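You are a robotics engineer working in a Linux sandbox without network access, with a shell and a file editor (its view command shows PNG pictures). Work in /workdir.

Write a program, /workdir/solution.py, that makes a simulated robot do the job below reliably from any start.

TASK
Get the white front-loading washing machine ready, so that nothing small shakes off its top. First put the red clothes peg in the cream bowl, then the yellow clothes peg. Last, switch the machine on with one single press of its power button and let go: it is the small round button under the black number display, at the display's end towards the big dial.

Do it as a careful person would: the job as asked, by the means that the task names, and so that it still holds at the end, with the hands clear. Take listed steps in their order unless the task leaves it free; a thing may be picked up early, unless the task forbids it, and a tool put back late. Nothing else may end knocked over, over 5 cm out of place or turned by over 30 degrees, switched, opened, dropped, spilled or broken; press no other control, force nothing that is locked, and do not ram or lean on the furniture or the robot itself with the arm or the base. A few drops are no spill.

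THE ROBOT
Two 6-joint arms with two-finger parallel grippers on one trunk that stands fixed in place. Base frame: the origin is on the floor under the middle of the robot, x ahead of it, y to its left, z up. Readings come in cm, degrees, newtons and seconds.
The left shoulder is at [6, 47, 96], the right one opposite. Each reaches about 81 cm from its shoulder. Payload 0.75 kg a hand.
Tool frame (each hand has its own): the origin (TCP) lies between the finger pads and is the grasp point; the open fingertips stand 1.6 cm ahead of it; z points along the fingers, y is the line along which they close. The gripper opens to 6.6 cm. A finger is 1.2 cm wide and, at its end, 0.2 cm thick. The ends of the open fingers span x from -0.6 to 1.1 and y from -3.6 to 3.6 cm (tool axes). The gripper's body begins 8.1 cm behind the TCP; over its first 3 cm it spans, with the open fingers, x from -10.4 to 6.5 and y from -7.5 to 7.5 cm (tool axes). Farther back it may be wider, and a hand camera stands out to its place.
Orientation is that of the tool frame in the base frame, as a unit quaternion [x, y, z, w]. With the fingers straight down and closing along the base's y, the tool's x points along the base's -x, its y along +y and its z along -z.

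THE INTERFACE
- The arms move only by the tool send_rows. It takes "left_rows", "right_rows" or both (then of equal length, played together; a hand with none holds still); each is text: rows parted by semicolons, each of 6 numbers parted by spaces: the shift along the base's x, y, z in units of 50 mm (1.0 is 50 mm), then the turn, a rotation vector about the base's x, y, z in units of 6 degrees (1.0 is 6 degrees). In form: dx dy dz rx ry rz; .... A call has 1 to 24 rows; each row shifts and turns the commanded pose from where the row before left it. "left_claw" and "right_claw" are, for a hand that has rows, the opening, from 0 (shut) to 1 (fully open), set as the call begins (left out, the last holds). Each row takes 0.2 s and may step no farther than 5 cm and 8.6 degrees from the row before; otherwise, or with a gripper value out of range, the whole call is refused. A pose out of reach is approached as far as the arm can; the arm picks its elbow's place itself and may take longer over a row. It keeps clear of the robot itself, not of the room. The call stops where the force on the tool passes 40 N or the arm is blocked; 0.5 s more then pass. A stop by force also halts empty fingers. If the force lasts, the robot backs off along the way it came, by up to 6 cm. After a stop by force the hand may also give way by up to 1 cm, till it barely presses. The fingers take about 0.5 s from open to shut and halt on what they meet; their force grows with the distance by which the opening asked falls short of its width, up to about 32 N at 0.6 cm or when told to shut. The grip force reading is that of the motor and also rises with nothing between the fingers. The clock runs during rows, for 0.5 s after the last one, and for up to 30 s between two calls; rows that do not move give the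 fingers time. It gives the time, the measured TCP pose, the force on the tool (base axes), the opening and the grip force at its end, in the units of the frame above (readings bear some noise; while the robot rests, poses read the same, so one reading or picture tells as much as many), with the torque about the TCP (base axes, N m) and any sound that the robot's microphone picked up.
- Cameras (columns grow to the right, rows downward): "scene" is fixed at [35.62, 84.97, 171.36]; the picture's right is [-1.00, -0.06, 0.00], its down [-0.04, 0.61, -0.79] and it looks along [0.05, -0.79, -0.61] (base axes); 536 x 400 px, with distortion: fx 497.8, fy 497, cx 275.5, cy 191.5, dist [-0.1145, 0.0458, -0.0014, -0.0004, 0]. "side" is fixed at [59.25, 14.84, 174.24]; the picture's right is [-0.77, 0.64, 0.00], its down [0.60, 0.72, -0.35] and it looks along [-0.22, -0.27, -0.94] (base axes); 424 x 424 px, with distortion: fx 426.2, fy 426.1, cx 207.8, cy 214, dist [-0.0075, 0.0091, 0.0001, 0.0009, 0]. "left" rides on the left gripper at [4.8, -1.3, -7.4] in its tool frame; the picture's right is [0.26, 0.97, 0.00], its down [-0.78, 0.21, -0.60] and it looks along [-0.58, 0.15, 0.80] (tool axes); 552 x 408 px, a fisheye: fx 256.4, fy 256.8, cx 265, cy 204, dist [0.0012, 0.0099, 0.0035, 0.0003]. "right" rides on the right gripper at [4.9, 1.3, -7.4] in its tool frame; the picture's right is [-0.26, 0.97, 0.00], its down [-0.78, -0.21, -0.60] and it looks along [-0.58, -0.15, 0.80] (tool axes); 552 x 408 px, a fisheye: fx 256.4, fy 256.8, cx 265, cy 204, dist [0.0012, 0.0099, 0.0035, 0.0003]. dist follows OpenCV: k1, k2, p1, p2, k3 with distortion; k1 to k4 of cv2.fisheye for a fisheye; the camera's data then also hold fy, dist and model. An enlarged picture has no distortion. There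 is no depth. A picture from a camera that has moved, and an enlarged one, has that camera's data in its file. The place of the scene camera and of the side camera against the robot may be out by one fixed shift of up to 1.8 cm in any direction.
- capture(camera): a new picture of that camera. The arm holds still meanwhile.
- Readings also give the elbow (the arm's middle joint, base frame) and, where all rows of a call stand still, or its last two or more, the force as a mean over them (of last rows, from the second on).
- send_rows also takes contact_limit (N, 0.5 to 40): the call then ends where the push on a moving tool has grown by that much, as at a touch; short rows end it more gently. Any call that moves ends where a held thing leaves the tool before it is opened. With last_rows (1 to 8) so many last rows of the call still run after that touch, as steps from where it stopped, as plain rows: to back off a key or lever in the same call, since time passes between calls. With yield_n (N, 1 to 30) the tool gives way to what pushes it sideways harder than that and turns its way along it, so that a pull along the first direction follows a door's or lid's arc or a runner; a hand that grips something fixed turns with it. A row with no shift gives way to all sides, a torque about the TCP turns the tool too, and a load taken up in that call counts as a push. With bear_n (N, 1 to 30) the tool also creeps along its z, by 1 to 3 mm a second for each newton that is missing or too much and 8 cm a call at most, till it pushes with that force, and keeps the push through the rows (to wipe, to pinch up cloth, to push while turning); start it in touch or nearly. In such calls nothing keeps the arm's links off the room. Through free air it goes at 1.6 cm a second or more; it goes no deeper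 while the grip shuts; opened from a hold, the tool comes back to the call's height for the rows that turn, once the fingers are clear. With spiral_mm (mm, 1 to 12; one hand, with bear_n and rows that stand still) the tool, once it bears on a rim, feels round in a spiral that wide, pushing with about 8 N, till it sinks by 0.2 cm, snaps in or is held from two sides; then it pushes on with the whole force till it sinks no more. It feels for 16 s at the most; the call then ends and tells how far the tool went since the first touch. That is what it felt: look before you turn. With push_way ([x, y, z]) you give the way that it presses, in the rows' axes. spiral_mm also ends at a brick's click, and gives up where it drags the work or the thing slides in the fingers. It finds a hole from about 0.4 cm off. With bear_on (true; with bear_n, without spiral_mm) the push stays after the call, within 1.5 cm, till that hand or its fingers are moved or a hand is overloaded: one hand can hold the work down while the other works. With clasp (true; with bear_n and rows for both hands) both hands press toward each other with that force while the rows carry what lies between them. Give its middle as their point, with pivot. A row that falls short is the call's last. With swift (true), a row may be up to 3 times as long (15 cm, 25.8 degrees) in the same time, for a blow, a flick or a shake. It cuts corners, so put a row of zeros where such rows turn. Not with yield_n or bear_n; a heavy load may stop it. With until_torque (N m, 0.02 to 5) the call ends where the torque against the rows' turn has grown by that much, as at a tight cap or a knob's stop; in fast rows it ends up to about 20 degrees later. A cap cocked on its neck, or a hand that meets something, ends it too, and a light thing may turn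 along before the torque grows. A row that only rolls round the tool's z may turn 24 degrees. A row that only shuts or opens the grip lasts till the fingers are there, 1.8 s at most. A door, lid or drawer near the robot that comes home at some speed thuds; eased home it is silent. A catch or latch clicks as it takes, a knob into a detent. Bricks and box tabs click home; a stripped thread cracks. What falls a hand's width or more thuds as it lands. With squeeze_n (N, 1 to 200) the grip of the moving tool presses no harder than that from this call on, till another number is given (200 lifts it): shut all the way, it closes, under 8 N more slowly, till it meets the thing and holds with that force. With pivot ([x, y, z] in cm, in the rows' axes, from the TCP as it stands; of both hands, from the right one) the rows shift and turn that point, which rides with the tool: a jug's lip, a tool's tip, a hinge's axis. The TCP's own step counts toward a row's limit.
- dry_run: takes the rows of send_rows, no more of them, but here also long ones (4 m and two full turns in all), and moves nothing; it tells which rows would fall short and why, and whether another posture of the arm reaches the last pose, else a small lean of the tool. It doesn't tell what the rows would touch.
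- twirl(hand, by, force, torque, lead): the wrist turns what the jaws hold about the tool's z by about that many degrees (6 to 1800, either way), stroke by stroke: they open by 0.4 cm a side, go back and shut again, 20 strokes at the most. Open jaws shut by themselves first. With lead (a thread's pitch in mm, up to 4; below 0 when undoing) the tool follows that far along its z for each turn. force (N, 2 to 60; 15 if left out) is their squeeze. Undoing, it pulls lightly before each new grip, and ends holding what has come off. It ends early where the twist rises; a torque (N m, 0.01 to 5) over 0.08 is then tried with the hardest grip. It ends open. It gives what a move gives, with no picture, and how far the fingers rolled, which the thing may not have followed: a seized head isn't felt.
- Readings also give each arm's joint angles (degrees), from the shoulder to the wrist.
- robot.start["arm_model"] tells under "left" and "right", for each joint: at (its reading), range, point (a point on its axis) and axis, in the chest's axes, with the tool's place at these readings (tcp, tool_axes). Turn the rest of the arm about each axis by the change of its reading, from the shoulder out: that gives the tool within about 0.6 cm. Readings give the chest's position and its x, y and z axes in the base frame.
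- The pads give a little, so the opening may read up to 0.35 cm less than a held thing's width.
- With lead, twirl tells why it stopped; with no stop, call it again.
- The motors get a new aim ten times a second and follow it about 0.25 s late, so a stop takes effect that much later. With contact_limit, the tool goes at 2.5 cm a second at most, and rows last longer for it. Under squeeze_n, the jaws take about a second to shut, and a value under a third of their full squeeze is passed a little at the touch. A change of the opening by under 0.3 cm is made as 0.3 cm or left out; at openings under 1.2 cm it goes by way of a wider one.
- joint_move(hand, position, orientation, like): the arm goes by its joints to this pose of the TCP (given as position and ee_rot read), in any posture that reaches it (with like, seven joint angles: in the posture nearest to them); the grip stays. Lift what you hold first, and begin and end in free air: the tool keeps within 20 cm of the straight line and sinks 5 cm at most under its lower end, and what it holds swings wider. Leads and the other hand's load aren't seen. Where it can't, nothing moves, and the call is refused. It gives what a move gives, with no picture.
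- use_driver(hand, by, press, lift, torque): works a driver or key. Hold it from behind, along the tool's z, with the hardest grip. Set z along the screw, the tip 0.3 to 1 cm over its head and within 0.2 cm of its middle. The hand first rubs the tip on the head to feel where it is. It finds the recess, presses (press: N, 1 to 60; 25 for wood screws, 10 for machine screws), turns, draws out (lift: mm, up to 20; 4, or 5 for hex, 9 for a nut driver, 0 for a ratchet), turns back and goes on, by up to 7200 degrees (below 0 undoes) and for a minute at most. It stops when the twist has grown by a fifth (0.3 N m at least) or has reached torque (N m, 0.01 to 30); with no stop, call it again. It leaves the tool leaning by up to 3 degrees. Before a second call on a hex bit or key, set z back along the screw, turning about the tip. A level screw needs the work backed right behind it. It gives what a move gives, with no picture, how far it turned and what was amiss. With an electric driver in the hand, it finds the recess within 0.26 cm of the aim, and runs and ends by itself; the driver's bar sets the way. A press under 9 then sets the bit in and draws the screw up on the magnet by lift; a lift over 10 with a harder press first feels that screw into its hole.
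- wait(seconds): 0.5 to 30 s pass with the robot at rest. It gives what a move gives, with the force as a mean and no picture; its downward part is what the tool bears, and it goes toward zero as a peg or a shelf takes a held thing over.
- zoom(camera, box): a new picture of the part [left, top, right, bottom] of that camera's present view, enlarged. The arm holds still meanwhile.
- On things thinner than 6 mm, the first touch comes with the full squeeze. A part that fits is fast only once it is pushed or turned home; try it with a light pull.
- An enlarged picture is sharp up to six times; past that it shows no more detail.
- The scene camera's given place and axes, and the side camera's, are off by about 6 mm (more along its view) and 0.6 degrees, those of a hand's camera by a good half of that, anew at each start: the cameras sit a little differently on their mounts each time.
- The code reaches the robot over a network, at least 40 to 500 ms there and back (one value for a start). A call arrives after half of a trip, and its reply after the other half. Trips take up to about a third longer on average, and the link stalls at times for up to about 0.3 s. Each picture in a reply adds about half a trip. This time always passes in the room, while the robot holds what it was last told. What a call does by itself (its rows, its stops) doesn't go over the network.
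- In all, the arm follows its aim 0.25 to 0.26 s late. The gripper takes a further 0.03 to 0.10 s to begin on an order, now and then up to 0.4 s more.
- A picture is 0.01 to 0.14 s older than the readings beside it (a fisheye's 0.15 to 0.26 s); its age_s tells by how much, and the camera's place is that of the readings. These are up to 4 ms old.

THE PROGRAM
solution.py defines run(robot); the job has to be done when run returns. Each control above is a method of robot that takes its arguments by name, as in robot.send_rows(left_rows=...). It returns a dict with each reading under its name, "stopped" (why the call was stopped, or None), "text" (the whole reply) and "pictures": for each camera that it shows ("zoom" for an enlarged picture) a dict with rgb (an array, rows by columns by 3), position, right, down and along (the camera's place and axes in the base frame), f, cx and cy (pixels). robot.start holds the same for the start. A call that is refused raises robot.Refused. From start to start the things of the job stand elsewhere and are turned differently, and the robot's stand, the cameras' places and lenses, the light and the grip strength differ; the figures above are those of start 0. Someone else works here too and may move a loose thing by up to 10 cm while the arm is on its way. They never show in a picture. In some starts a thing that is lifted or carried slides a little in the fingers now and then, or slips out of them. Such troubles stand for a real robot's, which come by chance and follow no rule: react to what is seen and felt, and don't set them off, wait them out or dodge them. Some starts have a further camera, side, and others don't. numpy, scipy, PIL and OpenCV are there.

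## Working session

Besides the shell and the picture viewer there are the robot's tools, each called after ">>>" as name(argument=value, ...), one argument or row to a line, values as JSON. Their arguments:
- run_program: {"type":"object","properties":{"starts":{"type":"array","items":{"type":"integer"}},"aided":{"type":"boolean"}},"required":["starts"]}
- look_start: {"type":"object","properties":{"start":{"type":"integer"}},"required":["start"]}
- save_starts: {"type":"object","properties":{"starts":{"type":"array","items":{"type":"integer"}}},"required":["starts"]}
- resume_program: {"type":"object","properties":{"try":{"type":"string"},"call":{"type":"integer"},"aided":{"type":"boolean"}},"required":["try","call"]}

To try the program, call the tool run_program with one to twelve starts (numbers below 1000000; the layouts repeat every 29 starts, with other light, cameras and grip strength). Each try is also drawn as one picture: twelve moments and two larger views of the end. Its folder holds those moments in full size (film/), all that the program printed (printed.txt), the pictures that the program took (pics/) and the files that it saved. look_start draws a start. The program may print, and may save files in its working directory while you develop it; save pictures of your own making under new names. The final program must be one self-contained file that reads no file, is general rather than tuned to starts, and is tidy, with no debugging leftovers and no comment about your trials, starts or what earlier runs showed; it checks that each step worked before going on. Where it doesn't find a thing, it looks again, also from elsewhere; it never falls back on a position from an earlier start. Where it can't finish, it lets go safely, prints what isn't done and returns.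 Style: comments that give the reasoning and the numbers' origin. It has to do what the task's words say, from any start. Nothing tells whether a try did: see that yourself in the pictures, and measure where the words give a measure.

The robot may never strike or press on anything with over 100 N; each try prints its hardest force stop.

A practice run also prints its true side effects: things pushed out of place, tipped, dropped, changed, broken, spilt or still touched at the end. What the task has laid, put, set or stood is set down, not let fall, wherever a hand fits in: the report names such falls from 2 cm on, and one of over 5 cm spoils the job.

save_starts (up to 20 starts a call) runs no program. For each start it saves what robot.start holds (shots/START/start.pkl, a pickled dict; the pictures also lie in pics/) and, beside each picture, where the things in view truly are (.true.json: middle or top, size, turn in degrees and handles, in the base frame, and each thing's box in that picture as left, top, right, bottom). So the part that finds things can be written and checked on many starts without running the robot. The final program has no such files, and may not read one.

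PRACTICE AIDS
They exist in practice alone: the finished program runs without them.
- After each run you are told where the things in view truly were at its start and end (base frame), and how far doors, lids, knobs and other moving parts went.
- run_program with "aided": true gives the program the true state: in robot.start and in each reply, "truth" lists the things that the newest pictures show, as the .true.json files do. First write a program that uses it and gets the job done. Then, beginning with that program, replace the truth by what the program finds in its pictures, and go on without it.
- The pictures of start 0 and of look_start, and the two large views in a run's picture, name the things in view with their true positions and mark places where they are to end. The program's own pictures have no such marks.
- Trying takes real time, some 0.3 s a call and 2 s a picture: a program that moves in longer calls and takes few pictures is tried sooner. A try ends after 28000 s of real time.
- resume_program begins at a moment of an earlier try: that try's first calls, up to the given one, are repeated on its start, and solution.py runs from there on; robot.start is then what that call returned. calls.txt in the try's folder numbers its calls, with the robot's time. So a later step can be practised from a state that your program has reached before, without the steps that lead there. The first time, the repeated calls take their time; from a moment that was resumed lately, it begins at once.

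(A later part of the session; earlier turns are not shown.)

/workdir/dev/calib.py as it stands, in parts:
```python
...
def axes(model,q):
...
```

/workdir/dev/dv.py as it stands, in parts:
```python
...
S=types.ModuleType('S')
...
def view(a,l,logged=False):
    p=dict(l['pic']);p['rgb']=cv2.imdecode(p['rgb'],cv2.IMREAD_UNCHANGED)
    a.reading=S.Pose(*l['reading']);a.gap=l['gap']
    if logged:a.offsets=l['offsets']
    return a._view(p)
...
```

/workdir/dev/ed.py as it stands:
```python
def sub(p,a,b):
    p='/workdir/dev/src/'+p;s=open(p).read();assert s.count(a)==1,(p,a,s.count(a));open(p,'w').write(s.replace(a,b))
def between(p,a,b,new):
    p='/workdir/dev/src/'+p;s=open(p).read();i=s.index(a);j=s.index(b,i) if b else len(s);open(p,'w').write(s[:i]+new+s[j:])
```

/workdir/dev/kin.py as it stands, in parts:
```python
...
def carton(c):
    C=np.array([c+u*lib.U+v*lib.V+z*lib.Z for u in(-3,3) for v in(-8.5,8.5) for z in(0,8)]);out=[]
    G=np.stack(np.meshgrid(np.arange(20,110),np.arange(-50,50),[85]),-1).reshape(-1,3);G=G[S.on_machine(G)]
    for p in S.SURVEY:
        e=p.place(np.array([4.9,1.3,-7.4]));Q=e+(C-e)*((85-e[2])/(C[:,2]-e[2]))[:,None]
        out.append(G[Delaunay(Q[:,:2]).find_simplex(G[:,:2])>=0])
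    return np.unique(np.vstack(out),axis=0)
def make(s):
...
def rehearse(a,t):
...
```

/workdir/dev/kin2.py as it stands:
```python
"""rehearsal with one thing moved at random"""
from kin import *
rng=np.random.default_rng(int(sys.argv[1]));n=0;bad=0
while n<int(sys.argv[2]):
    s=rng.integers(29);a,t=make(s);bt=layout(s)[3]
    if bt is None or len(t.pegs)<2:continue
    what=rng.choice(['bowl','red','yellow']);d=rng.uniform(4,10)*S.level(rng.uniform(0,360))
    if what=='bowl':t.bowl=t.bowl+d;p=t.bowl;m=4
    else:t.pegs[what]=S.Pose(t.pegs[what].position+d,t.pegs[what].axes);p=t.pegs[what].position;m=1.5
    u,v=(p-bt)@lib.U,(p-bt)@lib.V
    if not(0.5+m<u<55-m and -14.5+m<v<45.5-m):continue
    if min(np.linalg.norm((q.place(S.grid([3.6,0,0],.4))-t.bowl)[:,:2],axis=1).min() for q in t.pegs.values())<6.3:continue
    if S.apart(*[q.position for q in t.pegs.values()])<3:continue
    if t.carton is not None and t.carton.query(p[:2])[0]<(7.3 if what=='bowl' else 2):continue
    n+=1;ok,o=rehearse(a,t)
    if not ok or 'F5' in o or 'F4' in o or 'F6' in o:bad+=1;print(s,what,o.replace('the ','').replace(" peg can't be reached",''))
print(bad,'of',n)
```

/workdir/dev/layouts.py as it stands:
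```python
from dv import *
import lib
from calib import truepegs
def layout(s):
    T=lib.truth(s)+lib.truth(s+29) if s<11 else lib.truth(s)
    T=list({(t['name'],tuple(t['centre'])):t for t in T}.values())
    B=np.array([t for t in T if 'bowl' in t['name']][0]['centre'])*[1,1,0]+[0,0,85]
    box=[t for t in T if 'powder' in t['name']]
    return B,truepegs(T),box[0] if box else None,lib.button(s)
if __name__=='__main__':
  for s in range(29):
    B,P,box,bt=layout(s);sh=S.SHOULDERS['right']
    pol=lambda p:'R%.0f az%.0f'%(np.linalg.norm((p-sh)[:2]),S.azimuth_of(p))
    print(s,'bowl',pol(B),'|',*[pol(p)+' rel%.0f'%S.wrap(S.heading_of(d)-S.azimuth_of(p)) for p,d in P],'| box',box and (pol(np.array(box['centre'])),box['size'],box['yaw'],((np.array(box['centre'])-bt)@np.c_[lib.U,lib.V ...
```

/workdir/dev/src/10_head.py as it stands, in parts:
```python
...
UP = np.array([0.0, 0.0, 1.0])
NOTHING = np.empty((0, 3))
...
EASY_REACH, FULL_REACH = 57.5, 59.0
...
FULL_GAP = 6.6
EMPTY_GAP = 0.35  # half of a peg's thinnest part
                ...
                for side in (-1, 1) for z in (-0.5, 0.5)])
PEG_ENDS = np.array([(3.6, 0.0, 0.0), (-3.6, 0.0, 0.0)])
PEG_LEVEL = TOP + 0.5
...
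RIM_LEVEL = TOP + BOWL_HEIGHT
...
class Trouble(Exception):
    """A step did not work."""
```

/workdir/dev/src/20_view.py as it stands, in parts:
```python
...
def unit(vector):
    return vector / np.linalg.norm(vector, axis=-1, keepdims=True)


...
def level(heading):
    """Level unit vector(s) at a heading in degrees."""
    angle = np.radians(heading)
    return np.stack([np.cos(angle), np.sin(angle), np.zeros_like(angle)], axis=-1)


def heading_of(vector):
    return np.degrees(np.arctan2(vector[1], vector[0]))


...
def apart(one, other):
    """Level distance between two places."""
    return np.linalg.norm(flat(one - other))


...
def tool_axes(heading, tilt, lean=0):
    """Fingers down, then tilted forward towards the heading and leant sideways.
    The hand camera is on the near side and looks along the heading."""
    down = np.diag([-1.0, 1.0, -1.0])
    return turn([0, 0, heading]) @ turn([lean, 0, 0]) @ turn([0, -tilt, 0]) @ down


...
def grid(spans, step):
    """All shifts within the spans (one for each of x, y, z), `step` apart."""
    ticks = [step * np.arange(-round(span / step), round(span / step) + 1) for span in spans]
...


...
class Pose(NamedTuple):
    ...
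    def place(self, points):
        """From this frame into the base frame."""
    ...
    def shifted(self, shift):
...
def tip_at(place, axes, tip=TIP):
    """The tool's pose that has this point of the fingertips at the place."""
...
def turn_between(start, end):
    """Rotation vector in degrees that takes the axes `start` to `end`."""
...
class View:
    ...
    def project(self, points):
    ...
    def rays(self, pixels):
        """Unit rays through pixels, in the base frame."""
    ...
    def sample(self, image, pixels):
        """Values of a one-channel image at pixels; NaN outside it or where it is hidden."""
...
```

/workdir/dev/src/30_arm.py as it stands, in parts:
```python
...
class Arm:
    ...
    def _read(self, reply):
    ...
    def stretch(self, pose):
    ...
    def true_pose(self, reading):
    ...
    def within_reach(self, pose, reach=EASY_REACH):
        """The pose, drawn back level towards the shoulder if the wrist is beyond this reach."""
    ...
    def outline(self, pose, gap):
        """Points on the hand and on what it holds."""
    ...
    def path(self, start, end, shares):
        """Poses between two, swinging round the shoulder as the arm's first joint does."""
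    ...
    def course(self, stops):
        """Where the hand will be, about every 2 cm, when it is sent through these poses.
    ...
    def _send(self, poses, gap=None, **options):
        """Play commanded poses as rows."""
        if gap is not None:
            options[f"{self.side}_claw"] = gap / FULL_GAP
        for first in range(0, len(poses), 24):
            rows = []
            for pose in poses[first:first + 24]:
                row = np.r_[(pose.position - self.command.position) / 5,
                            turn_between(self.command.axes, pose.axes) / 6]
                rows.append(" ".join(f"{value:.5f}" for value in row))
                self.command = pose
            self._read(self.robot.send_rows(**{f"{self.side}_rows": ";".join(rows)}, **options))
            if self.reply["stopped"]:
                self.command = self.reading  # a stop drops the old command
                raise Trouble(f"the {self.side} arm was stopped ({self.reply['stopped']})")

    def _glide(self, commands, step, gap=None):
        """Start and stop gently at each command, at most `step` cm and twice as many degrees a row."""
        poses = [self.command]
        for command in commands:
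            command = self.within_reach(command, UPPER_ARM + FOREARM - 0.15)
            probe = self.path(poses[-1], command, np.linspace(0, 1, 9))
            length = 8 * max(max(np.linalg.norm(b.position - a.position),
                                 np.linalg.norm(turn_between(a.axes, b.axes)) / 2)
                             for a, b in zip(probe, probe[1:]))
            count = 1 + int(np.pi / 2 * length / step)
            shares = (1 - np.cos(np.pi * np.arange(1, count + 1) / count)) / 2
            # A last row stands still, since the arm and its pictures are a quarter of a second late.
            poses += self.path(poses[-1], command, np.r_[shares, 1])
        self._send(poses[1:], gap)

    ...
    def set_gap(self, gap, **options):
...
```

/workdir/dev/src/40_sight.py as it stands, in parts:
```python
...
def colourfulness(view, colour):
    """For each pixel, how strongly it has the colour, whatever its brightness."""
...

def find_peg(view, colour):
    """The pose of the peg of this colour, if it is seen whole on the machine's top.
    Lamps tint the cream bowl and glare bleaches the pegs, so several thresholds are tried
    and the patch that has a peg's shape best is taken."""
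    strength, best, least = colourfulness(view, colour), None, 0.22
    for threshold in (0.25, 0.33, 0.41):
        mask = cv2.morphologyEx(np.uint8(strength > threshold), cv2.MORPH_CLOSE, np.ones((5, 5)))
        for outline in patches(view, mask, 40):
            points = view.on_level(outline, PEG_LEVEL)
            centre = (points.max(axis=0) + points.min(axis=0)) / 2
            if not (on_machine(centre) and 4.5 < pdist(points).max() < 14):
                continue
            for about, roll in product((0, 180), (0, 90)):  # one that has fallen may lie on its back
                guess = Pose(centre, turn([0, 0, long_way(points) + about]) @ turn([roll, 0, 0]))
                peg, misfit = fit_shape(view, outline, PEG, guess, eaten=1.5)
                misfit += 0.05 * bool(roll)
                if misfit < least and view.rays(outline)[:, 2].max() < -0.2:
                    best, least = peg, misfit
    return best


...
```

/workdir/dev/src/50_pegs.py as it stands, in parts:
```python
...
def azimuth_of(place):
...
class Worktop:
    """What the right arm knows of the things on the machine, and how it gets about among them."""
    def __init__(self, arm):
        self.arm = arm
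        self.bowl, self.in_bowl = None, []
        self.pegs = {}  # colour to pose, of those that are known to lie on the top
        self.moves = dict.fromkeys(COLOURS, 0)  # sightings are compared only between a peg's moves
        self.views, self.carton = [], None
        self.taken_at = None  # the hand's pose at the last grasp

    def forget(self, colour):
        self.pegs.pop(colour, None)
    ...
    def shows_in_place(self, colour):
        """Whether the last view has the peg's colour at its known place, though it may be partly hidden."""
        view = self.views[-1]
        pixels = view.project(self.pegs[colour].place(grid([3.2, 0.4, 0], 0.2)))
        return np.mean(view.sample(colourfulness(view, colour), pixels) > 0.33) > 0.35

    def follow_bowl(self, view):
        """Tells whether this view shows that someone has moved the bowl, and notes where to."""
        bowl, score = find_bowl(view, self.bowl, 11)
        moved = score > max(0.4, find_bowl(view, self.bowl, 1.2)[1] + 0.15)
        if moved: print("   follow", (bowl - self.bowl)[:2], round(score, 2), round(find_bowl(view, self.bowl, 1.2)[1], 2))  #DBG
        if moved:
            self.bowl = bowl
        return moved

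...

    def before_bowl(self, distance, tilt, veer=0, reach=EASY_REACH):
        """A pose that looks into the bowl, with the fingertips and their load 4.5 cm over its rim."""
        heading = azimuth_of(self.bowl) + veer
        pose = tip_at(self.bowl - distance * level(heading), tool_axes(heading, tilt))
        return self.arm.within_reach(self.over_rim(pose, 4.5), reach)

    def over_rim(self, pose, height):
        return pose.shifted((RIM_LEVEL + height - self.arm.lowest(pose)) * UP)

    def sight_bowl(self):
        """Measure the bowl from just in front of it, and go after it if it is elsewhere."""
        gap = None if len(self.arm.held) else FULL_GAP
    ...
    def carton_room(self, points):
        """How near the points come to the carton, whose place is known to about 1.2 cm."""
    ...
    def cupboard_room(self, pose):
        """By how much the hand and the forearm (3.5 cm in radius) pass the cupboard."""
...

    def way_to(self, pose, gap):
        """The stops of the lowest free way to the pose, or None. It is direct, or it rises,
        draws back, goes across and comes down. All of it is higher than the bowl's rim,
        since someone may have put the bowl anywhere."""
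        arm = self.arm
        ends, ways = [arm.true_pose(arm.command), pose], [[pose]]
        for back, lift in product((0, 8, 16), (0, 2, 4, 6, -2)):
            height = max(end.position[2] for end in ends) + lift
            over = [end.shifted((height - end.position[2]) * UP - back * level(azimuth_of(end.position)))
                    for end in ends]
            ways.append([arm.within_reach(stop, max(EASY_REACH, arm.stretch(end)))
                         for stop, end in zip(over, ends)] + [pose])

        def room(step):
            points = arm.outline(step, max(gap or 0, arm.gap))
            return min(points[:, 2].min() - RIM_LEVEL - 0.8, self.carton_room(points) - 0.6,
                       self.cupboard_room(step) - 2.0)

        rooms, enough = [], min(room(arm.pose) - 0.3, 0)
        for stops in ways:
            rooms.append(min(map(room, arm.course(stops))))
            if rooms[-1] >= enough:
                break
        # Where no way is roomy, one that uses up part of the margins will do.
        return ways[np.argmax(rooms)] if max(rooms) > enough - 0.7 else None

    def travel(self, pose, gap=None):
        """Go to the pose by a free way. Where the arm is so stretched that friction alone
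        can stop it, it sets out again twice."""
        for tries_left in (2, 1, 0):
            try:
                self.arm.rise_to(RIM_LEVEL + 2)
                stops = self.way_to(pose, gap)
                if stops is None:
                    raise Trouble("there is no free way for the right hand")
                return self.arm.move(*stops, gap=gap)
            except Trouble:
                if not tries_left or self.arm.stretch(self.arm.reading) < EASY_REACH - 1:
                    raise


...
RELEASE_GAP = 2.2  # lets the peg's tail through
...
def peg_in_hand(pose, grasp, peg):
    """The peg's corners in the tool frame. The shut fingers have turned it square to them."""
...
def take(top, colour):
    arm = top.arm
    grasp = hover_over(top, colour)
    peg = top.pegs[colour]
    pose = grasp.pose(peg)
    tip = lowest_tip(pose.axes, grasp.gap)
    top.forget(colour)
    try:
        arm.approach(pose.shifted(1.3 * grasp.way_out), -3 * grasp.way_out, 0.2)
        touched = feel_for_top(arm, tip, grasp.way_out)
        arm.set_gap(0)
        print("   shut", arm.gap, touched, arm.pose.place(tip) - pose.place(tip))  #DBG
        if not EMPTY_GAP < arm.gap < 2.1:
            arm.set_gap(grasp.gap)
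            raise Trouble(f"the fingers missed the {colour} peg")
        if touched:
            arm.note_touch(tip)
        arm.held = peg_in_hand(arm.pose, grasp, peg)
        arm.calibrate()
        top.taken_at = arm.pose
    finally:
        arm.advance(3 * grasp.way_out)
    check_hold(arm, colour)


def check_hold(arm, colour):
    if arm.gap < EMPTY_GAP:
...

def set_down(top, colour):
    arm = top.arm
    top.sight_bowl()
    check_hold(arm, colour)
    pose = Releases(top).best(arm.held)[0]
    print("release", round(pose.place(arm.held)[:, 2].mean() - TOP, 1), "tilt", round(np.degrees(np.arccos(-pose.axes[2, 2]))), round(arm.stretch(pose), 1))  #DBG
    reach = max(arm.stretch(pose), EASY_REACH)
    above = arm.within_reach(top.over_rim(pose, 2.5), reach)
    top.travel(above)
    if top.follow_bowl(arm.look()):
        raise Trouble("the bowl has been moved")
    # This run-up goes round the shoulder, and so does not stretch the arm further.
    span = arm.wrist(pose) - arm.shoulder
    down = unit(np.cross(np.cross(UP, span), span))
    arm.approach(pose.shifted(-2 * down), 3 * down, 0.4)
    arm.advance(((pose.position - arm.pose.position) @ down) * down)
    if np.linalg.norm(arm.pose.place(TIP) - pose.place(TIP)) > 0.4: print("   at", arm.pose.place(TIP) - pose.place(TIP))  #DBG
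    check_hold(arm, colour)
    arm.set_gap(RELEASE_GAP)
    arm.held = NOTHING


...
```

```bash
cd /workdir/dev
cat > /tmp/e.py <<'E'
import sys; sys.path.insert(0,'/workdir/dev')
from ed import *
sub('40_sight.py','''def find_peg(view, colour):''','''def shows_peg(view, strength, peg):
    """Whether a good part of a peg in this pose is in full colour. A peg's strength is 0.42 or
    more even in glare, that of the bowl under a warm lamp about 0.3."""
    pixels = view.project(peg.place(grid([3.2, 0.4, 0], 0.2)))
    return np.mean(view.sample(strength, pixels) > 0.35) > 0.3


def find_peg(view, colour):''')
sub('40_sight.py','''if misfit < least and view.rays(outline)[:, 2].max() < -0.2:''','''if misfit < least and view.rays(outline)[:, 2].max() < -0.2 and shows_peg(view, strength, peg):''')
between('50_pegs.py','''        pixels = view.project(self.pegs[colour].place(grid([3.2, 0.4, 0], 0.2)))''','''    def follow_bowl''','''        return shows_peg(view, colourfulness(view, colour), self.pegs[colour])

''')
between('50_pegs.py','    def before_bowl(','    def over_rim','''    def before_bowl(self, distance, tilt, veer=0, reach=EASY_REACH):
        """A pose that looks into the bowl, with the fingertips and their load 4.5 cm over its rim.
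        It veers further where that keeps the arm off the cupboard or the carton."""
        poses = []
        for further in (0, -15, 15, -30, 30, -45):
            heading = azimuth_of(self.bowl) + veer + further
            pose = tip_at(self.bowl - distance * level(heading), tool_axes(heading, tilt))
            poses.append(self.arm.within_reach(self.over_rim(pose, 4.5), reach))
        return max(poses, key=lambda pose: min(self.room_aloft(pose, FULL_GAP), 0.5))

''')
between('50_pegs.py','    def way_to(','    def travel','''    def room_aloft(self, pose, gap):
        """The room that a travelling hand has beyond its margins. It stays higher than the
        bowl's rim everywhere, since someone may have put the bowl anywhere."""
        points = self.arm.outline(pose, gap)
        return min(points[:, 2].min() - RIM_LEVEL - 0.8, self.carton_room(points) - 0.6,
                   self.cupboard_room(pose) - 2.0)

    def way_to(self, pose, gap):
        """The stops of the lowest free way to the pose, or None. It is direct, or it rises,
        draws back, goes across and comes down."""
        arm = self.arm
        ends, ways = [arm.true_pose(arm.command), pose], [[pose]]
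        for back, lift in product((0, 8, 16), (0, 2, 4, 6, -2)):
            height = max(end.position[2] for end in ends) + lift
            over = [end.shifted((height - end.position[2]) * UP - back * level(azimuth_of(end.position)))
                    for end in ends]
            ways.append([arm.within_reach(stop, max(EASY_REACH, arm.stretch(end)))
                         for stop, end in zip(over, ends)] + [pose])
        gap = max(gap or 0, arm.gap)
        rooms, enough = [], min(self.room_aloft(arm.pose, gap) - 0.3, 0)
        for stops in ways:
            rooms.append(min(self.room_aloft(step, gap) for step in arm.course(stops)))
            if rooms[-1] >= enough:
                break
        # Where no way is roomy, one that uses up part of the margins will do.
        return ways[np.argmax(rooms)] if max(rooms) > enough - 0.7 else None

''')
E
python3 /tmp/e.py; sed -i "s/what=rng.choice(\['bowl','red','yellow'\])/what=rng.choice(sys.argv[3:] or ['bowl','red','yellow'])/" kin2.py; (python3 kin2.py 1 60 bowl > /tmp/k1.txt &  python3 kin2.py 2 60 bowl > /tmp/k2.txt; wait); cat /tmp/k1.txt /tmp/k2.txt | cut -c1-260
```

```text
13 bowl R79 | r d28 R51 a2.4 sk0 t0 l0 g3.8 s55.4 F4.1 r2.7 s58.7 t66 | y d16 R70 a0.5 sk0 t45 l0 g3.8 s56.8 F5.4 r2.3 s59.0 t64 (1.2s)
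1 bowl R82 | r d28 R55 a2.4 sk-20 t15 l0 g4.4 s55.6 F4.0 r6.0 s58.9 t66 | y d24 R67 a2.4 sk0 t40 l0 g3.8 s57.6 F4.8 r6.8 s58.9 t66 (1.5s)
8 bowl R76 | r d26 R51 a1.5 sk0 t50 l0 g3.8 s36.1 F4.6 r0.8 s58.9 t50 | y d19 R60 a2.4 sk-35 t30 l0 g4.8 s56.9 F3.5 r1.0 s58.7 t64 (1.5s)
3 bowl R79 | r d30 R51 a2.4 sk0 t0 l0 g3.8 !!bowl2: there is no free way for right hand | y d29 R64 a1.5 sk5 t50 l0 g3.9 s57.5 F5.3 r2.4 s58.9 t54 (1.4s)
22 bowl R78 | r d23 R55 a2.4 sk0 t10 l0 g3.8 s55.7 F3.5 r1.9 s58.9 t64 | y d11 R73 a0.5 sk50 t50 l0 g5.3 s58.3 F5.1 r2.0 s58.9 t60 (1.5s)
19 bowl R76 | r d31 R46 a2.4 sk0 t10 l0 g3.8 s46.2 F3.0 r0.3 s59.0 t64 | y d11 R73 a2.4 sk0 t50 l0 g3.8 s55.7 F4.7 r0.3 s58.8 t50 (1.4s)
19 bowl R62 | r d18 R46 a0.5 sk0 t30 l0 g3.8 s37.5 F0.6 r0.2 s54.6 t26 | y d12 R73 !!grasp: yellow (3.5s)
24 bowl R80 | r d30 R51 a2.4 sk0 t15 l0 g3.8 s49.6 F3.9 r5.7 s57.8 t64 | y d23 R66 a2.4 sk5 t40 l0 g3.9 s57.0 F4.7 r5.2 s58.6 t66 (1.0s)
24 bowl R77 | r d28 R51 a2.4 sk0 t0 l0 g3.8 s55.0 F3.3 r0.3 s58.7 t66 | y d26 R66 a0.5 sk0 t40 l0 g3.8 s56.3 F4.7 r1.9 s58.8 t56 (1.6s)
8 bowl R78 | r d27 R51 a0.5 sk0 t45 l0 g3.8 s38.1 F5.2 r2.2 s58.8 t56 | y d25 R60 a2.4 sk-5 t15 l-12 g3.9 s57.2 F4.0 r2.1 s58.3 t66 (1.2s)
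25 bowl R75 | r d23 R55 a2.4 sk0 t20 l0 g3.8 s51.6 F2.6 r0.4 s58.7 t60 | y d22 R72 a0.5 sk40 t50 l0 g5.0 s57.1 F4.2 r0.6 s58.9 t50 (1.7s)
25 bowl R76 | r d25 R55 a2.4 sk0 t10 l0 g3.8 s55.2 F3.2 r0.3 s58.7 t66 | y d24 R72 a0.5 sk40 t50 l0 g5.0 s57.1 F4.7 r1.0 s58.9 t54 (1.5s)
1 bowl R82 | r d27 R55 a2.4 sk-20 t15 l0 g4.4 s55.6 F4.0 r6.0 s58.8 t66 | y d19 R67 a2.4 sk0 t40 l0 g3.8 s57.6 F4.8 r6.8 s58.8 t66 (1.1s)
15 bowl R77 | r d22 R55 a0.5 sk-5 t45 l0 g3.9 s42.1 F4.9 r1.0 s58.8 t56 | y d13 R67 a0.5 sk10 t50 l0 g4.1 s56.9 F4.9 r1.0 s58.8 t56 (1.5s)
20 bowl R69 | r d17 R53 a0.5 sk0 t15 l0 g3.8 s51.2 F1.4 r0.8 s58.3 t34 | y d10 R73 !!grasp: yellow (2.8s)
20 bowl R78 | r d25 R53 a2.4 sk30 t0 l0 g4.7 !!bowl2: there is no free way for right hand | y d20 R73 a0.5 sk0 t50 l0 g3.8 s57.3 F5.1 r2.2 s58.8 t56 (1.1s)
22 bowl R78 | r d24 R55 a2.4 sk0 t10 l0 g3.8 s55.7 F3.7 r1.9 s58.8 t66 | y d24 R73 a0.5 sk50 t50 l0 g5.3 s58.3 F5.2 r2.0 s58.8 t62 (1.5s)
23 bowl R75 | r d29 R47 a0.5 sk0 t45 l0 g3.8 s37.0 F4.2 r0.5 s58.9 t50 | y d26 R64 a2.4 sk0 t35 l0 g3.8 s55.5 F3.1 r0.8 s58.7 t60 (1.7s)
15 bowl R76 | r d22 R55 a0.5 sk-5 t45 l0 g3.9 s42.1 F4.6 r0.2 s59.0 t54 | y d12 R67 a0.5 sk10 t50 l0 g4.1 s56.9 F4.6 r0.2 s59.0 t54 (1.5s)
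20 bowl R76 | r d24 R53 a2.4 sk30 t10 l0 g4.7 s53.2 F3.0 r0.3 s59.0 t64 | y d10 R73 a2.4 sk0 t50 l0 g3.8 s55.4 F4.7 r0.3 s58.8 t50 (1.4s)
2 bowl R79 | r d28 R51 a2.4 sk0 t0 l0 g3.8 s53.2 F3.6 r1.9 s58.9 t66 | y d19 R69 a0.5 sk0 t45 l0 g3.8 s54.5 F5.5 r2.2 s58.6 t60 (1.3s)
21 of 60
23 bowl R76 | r d30 R47 a0.5 sk0 t45 l0 g3.8 s37.0 F4.6 r1.0 s58.8 t52 | y d24 R64 a2.4 sk0 t30 l0 g3.8 s57.2 F3.4 r0.6 s58.8 t64 (1.5s)
21 bowl R61 | r d12 R49 a0.5 sk5 t45 l0 g3.9 !!hover: there is no free way for right hand | y d18 R68 a0.5 sk0 t50 l0 g3.8 s56.5 F1.3 r0.1 s50.5 t36 (2.4s)
25 bowl R76 | r d23 R55 a2.4 sk0 t15 l0 g3.8 s53.4 F2.8 r0.2 s59.0 t62 | y d21 R72 a1.5 sk35 t50 l0 g4.8 s57.4 F4.4 r0.8 s58.9 t48 (1.6s)
20 bowl R76 | r d23 R53 a2.4 sk30 t15 l0 g4.7 s53.4 F3.0 r0.1 s58.8 t64 | y d11 R73 a0.5 sk0 t50 l0 g3.8 s57.3 F4.5 r1.0 s58.8 t52 (1.4s)
17 bowl R78 | r d27 R57 a2.4 sk40 t0 l0 g5.0 s55.8 F3.2 r1.7 s59.0 t62 | y d27 R64 a1.5 sk0 t35 l0 g3.8 s56.9 F4.5 r1.9 s59.0 t62 (1.5s)
20 bowl R78 | r d25 R53 a2.4 sk30 t0 l0 g4.7 !!bowl2: there is no free way for right hand | y d14 R73 a0.5 sk0 t50 l0 g3.8 s57.3 F5.0 r2.2 s58.9 t54 (1.2s)
3 bowl R78 | r d27 R51 a2.4 sk0 t0 l0 g3.8 s54.8 F3.4 r1.6 s58.9 t64 | y d21 R64 a0.5 sk10 t50 l0 g4.1 s56.4 F5.2 r1.4 s58.9 t58 (1.3s)
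22 bowl R78 | r d23 R55 a2.4 sk0 t10 l0 g3.8 s55.7 F3.7 r1.9 s58.9 t66 | y d15 R73 a0.5 sk50 t50 l0 g5.3 s58.3 F5.2 r2.0 s58.9 t62 (1.5s)
22 bowl R78 | r d23 R55 a2.4 sk0 t10 l0 g3.8 s55.7 F3.8 r2.3 s58.7 t66 | y d19 R73 a0.5 sk50 t50 l0 g5.3 s58.3 F5.3 r2.4 s58.6 t62 (1.5s)
17 bowl R84 | r d29 R57 !!grasp: bowl is out of reach | y d25 R64 !!grasp: bowl is out of reach (0.3s)
13 bowl R78 | r d28 R51 a2.4 sk0 t0 l0 g3.8 s55.4 F3.6 r1.9 s58.7 t66 | y d22 R70 a0.5 sk0 t45 l0 g3.8 s56.8 F5.2 r2.3 s58.7 t62 (1.1s)
26 bowl R76 | r d31 R47 a2.4 sk-25 t10 l0 g4.5 s47.4 F3.0 r0.3 s58.7 t64 | y d25 R68 a1.5 sk0 t50 l0 g3.8 s56.8 F4.6 r0.8 s58.9 t50 (1.6s)
17 bowl R80 | r d25 R57 a2.4 sk40 t25 l0 g5.0 s57.3 F4.2 r5.2 s57.9 t64 | y d23 R64 a2.4 sk-5 t35 l0 g3.9 s56.9 F4.4 r4.7 s58.7 t64 (1.1s)
10 bowl R76 | r d23 R53 a2.4 sk-5 t10 l0 g3.9 s54.0 F3.0 r0.3 s58.6 t64 | y d17 R65 a1.5 sk-15 t50 l0 g4.2 s56.5 F4.6 r0.8 s58.8 t50 (1.5s)
12 bowl R75 | r d26 R49 a1.5 sk-30 t0 l0 g4.7 s49.6 F3.2 r0.3 s58.7 t60 | y d27 R75 a-1.0 sk0 t50 l0 g3.8 s58.8 F4.4 r0.5 s58.9 t50 (1.9s)
26 bowl R79 | r d33 R47 a2.4 sk-25 t0 l0 g4.5 s47.1 F4.1 r2.7 s58.9 t66 | y d26 R68 a0.5 sk0 t50 l0 g3.8 s57.4 F5.6 r2.2 s58.8 t62 (1.2s)
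24 bowl R82 | r d31 R51 a2.4 sk0 t10 l0 g3.8 s51.4 F3.9 r5.9 s58.6 t64 | y d25 R66 a2.4 sk5 t40 l0 g3.9 s57.0 F4.7 r6.0 s59.0 t66 (1.1s)
13 bowl R76 | r d25 R51 a2.4 sk0 t15 l0 g3.8 s50.0 F3.0 r0.1 s58.9 t64 | y d17 R70 a1.5 sk0 t45 l0 g3.8 s57.8 F4.2 r0.5 s58.9 t62 (1.5s)
15 bowl R77 | r d22 R55 a0.5 sk-5 t45 l0 g3.9 s42.1 F4.9 r1.0 s58.8 t56 | y d19 R67 a0.5 sk10 t50 l0 g4.1 s56.9 F4.9 r1.0 s58.8 t56 (1.4s)
15 bowl R82 | r d28 R55 a-2.4 sk0 t10 l0 g3.8 s55.4 F3.9 r5.9 s59.0 t64 | y d25 R67 a1.5 sk5 t50 l0 g3.9 s57.7 F6.2 r2.8 s59.0 t66 (1.1s)
17 bowl R83 | r d28 R57 !!grasp: bowl is out of reach | y d25 R64 !!grasp: bowl is out of reach (0.3s)
21 of 60
```

```bash
cd /workdir/dev; python3 - <<'E'
s=open('kin2.py').read()
s=s.replace("    n+=1;ok,o","    if S.apart(p,a.shoulder)>74.5:continue\n    n+=1;ok,o").replace(" or 'F4' in o","").replace("print(s,what,","print(s,what,d[:2].round(1).tolist(),")
open('kin2.py','w').write(s)
E
(python3 kin2.py 3 130 bowl > /tmp/k1.txt &  python3 kin2.py 4 130 red yellow > /tmp/k2.txt; wait); cat /tmp/k1.txt /tmp/k2.txt | sed -e 's/there is no free way for right hand/NOWAY/g' -e 's/ s[0-9.]* F\([0-9.]*\) r[0-9.]* s[0-9.]* t[0-9]*/ F\1/g' | cut -c1-200
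```

```text
13 bowl [-5.8, 5.9] R68 | r d17 R51 a0.5 sk0 t30 l0 g3.8 F0.7 | y d8 R70 !!grasp: yellow (3.7s)
7 bowl [-1.5, -8.3] R61 | r d13 R50 a0.5 sk0 t30 l0 g3.8 F0.6 | y d17 R59 a0.5 sk0 t20 l0 g3.8 F1.3 !!above: NOWAY (2.6s)
19 bowl [-5.2, 0.2] R64 | r d19 R46 a0.5 sk0 t30 l0 g3.8 F0.6 | y d12 R73 !!grasp: yellow (3.5s)
20 bowl [-5.1, 4.2] R70 | r d19 R53 a0.5 sk0 t15 l0 g3.8 F2.0 | y d8 R73 !!grasp: yellow (2.6s)
19 bowl [-4.7, -1.1] R64 | r d19 R46 a0.5 sk0 t30 l0 g3.8 F0.6 | y d14 R73 !!grasp: yellow (3.5s)
20 bowl [-8.6, 0.3] R65 | r d14 R53 a0.5 sk0 t15 l0 g3.8 F1.0 | y d11 R73 !!grasp: yellow (3.0s)
21 bowl [-8.2, -0.6] R58 | r d13 R49 a0.5 sk5 t45 l0 g3.9 !!hover: NOWAY | y d14 R68 a0.5 sk-10 t50 l0 g4.1 F1.3 (3.3s)
19 bowl [-4.0, 2.9] R67 | r d22 R46 a0.5 sk0 t30 l0 g3.8 F0.7 | y d10 R73 !!grasp: yellow (2.9s)
21 bowl [-4.8, -2.9] R60 | r d12 R49 a0.5 sk5 t45 l0 g3.9 !!hover: NOWAY | y d16 R68 a0.5 sk0 t50 l0 g3.8 F1.3 (2.1s)
4 bowl [-7.1, -1.1] R61 | r d12 R51 a0.5 sk0 t30 l0 g3.8 F0.6 | y d9 R67 !!grasp: yellow (5.4s)
19 bowl [-9.8, -1.4] R60 | r d15 R46 a0.5 sk0 t30 l0 g3.8 F0.6 | y d15 R73 !!grasp: yellow (3.3s)
7 bowl [-6.3, -0.3] R59 | r d9 R50 a2.4 sk-15 t50 l0 g4.2 !!hover: NOWAY | y d8 R59 !!grasp: yellow (12.9s)
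12 of 130
21 yellow [7.0, -1.1] R66 | r d17 R49 a0.5 sk0 t20 l0 g3.8 F0.7 | y d12 R73 !!grasp: yellow (3.1s)
19 yellow [4.5, -2.9] R68 | r d23 R46 a0.5 sk0 t30 l0 g3.8 F0.7 | y d10 R74 !!grasp: yellow (2.7s)
7 red [6.0, -1.5] R65 | r d11 R55 a0.5 sk-20 t40 l0 g4.4 !!hover: NOWAY | y d12 R59 a1.5 sk0 t40 l0 g3.8 F1.4 (2.3s)
21 red [2.5, 7.7] R66 | r d11 R55 a0.5 sk-5 t50 l0 g3.1 !!hover: NOWAY | y d14 R68 a0.5 sk0 t50 l0 g3.8 F1.3 (2.2s)
4 of 130
```

```bash
cd /workdir/dev; cat > /tmp/n.py <<'E'
import sys; sys.path.insert(0,'/workdir/dev')
from kin import *
w0=S.Worktop.way_to
def way(self,pose,gap):
    r=w0(self,pose,gap)
    if r is None:
        a=self.arm;g=max(gap or 0,a.gap)
        def parts(p):
            P=a.outline(p,g);return np.array([P[:,2].min()-S.RIM_LEVEL-.8,self.carton_room(P)-.6,self.cupboard_room(p)-2])
        print('  from',a.pose.position,parts(a.pose),'to',pose.position,parts(pose),'tilt',np.degrees(np.arccos(-pose.axes[2,2])).round(),'veer',round(S.heading_of(pose.axes[:,2])-S.azimuth_of(pose.position)),'direct',np.min([parts(p) for p in a.course([pose])],axis=0))
    return r
S.Worktop.way_to=way
for s,what,d in((7,'bowl',(-1.5,-8.3)),(21,'bowl',(-8.2,-.6)),(21,'bowl',(-4.8,-2.9)),(7,'bowl',(-6.3,-.3)),(7,'red',(6,-1.5)),(21,'red',(2.5,7.7))):
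    a,t=make(s);d=np.r_[d,0]
    if what=='bowl':t.bowl=t.bowl+d
    else:t.pegs[what]=t.pegs[what].shifted(d)
    print(s,what,rehearse(a,t)[0])
E
python3 /tmp/n.py | uniq
```

```text
  from [ 58.43 -31.01  96.15] [ 1.17 32.14  1.7 ] to [ 65.03 -31.04  95.56] [ 1.7  32.06  1.02] tilt 20.0 veer 0 direct [ 0.9  31.87 -0.9 ]
7 bowl False
  from [ 50.02 -20.04  97.23] [ 3.4  19.33  4.69] to [ 53.86 -33.95  95.26] [ 1.45 31.1   0.01] tilt 45.0 veer 96 direct [ 0.65 20.67 -2.4 ]
21 bowl False
  from [ 53.22 -21.97  97.23] [ 3.4  19.36  3.3 ] to [ 53.86 -33.95  95.26] [ 1.45 31.1   0.01] tilt 45.0 veer 96 direct [ 0.65 21.05 -2.47]
21 bowl False
  from [ 54.2  -25.73  97.23] [ 3.4  30.62  2.31] to [ 54.69 -38.8   95.21] [ 1.45 45.09 -0.04] tilt 50.0 veer 93 direct [ 0.65 32.93 -3.24]
7 bowl False
  from [ 60.41 -25.22  97.23] [ 3.4  28.07  0.8 ] to [ 58.71 -35.7   95.3 ] [ 1.45 41.53  2.89] tilt 40.0 veer 91 direct [ 0.65 30.98 -2.14]
7 red False
  from [ 58.03 -19.1   97.23] [ 3.4  15.1   3.08] to [ 55.45 -27.88  95.21] [ 1.45 25.28  0.19] tilt 50.0 veer 80 direct [ 0.65 17.05 -1.13]
21 red False
```

```bash
cd /workdir/dev; cat > /tmp/e.py <<'E'
import sys; sys.path.insert(0,'/workdir/dev')
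from ed import *
between('50_pegs.py','    def way_to(','        gap = max(gap or 0, arm.gap)','''    def way_to(self, pose, gap):
        """The stops of the lowest free way to the pose, or None. It is direct, or it rises,
        draws back, goes across and comes down. Or it bows outwards, which keeps the elbow low."""
        arm = self.arm
        ends, ways = [arm.true_pose(arm.command), pose], [[pose]]
        for back, lift in product((0, 8, 16), (0, 2, 4, 6, -2)):
            height = max(end.position[2] for end in ends) + lift
            over = [end.shifted((height - end.position[2]) * UP - back * level(azimuth_of(end.position)))
                    for end in ends]
            ways.append([arm.within_reach(stop, max(EASY_REACH, arm.stretch(end)))
                         for stop, end in zip(over, ends)] + [pose])
        for share, out in product((0.5, 0.25, 0.75), (5, 10)):
            between = arm.path(*ends, [share])[0]
            ways.append([arm.within_reach(between.shifted(out * level(azimuth_of(between.position)))), pose])
''')
E
python3 /tmp/e.py; python3 /tmp/n.py | uniq
```

```text
7 bowl True
21 bowl True
  from [ 54.2  -25.73  97.23] [ 3.4  30.62  2.31] to [ 54.69 -38.8   95.21] [ 1.45 45.09 -0.04] tilt 50.0 veer 93 direct [ 0.65 32.93 -3.24]
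7 bowl False
7 red True
21 red True
```

```bash
cd /workdir/dev; cat > /tmp/e.py <<'E'
import sys; sys.path.insert(0,'/workdir/dev')
from ed import *
between('30_arm.py','        for first in range(0, len(poses), 24):','    def _glide','''        for first in range(0, len(poses), 24):
            stretch = [self.command, *poses[first:first + 24]]
            rows = [np.r_[(b.position - a.position) / 5, turn_between(a.axes, b.axes) / 6]
                    for a, b in zip(stretch, stretch[1:])]
            text = ";".join(" ".join(f"{value:.5f}" for value in row) for row in rows)
            self._read(self.robot.send_rows(**{f"{self.side}_rows": text}, **options))
            if self.reply["stopped"]:
                self.command = self.reading  # a stop drops the old command
                raise Trouble(f"the {self.side} arm was stopped ({self.reply['stopped']})")
            self.command = stretch[-1]

'''.replace('stretch','batch'))
sub('10_head.py','''PEG_ENDS = np''','''PEG_TAPER = (1.8 - 0.7) / 7.2
PEG_ENDS = np''')
sub('50_pegs.py','''        self.taken_at = None  # the hand's pose at the last grasp
''','''        self.taken_at = None  # the hand's pose at the last grasp
        self.grip = None  # the fingers' gap with the held peg where the arm takes it to be
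''')
sub('50_pegs.py','''        arm.held = peg_in_hand(arm.pose, grasp, peg)
''','''        arm.held, top.grip = peg_in_hand(arm.pose, grasp, peg), arm.gap
''')
between('50_pegs.py','''    check_hold(arm, colour)


def check_hold''','def set_down','''    check_hold(top, colour)


def check_hold(top, colour):
    """The peg is a wedge, so the fingers' gap tells how far it has slid along itself.
    Allows for that, and tells whether it has. The gap reads to 0.05 cm."""
    arm = top.arm
    if arm.gap < EMPTY_GAP:
        arm.held = NOTHING
        raise Trouble(f"the {colour} peg slipped out")
    if abs(arm.gap - top.grip) < 0.1:
        return False
    mouth, tail = arm.held.reshape(2, 4, 3).mean(axis=1)
    print("   slid", top.grip, arm.gap)  #DBG
    arm.held, top.grip = arm.held + (arm.gap - top.grip) / PEG_TAPER * unit(mouth - tail), arm.gap
    return True


''')
sub('50_pegs.py','''    top.sight_bowl()
    check_hold(arm, colour)
''','''    top.sight_bowl()
    check_hold(top, colour)
''')
sub('50_pegs.py','''        raise Trouble("the bowl has been moved")
''','''        raise Trouble("the bowl has been moved")
    if check_hold(top, colour):
        raise Trouble(f"the {colour} peg has slid in the fingers")
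''')
sub('50_pegs.py','''    check_hold(arm, colour)
    arm.set_gap(RELEASE_GAP)''','''    check_hold(top, colour)
    arm.set_gap(RELEASE_GAP)''')
E
python3 /tmp/e.py; grep -n check_hold src/*; python3 kin.py | grep -c '!!'; ./build.sh dev
```

```text
src/50_pegs.py:398:    check_hold(top, colour)
src/50_pegs.py:401:def check_hold(top, colour):
src/50_pegs.py:419:    check_hold(top, colour)
src/50_pegs.py:427:    if check_hold(top, colour):
src/50_pegs.py:435:    check_hold(top, colour)
0
1306 ../solution.py
```

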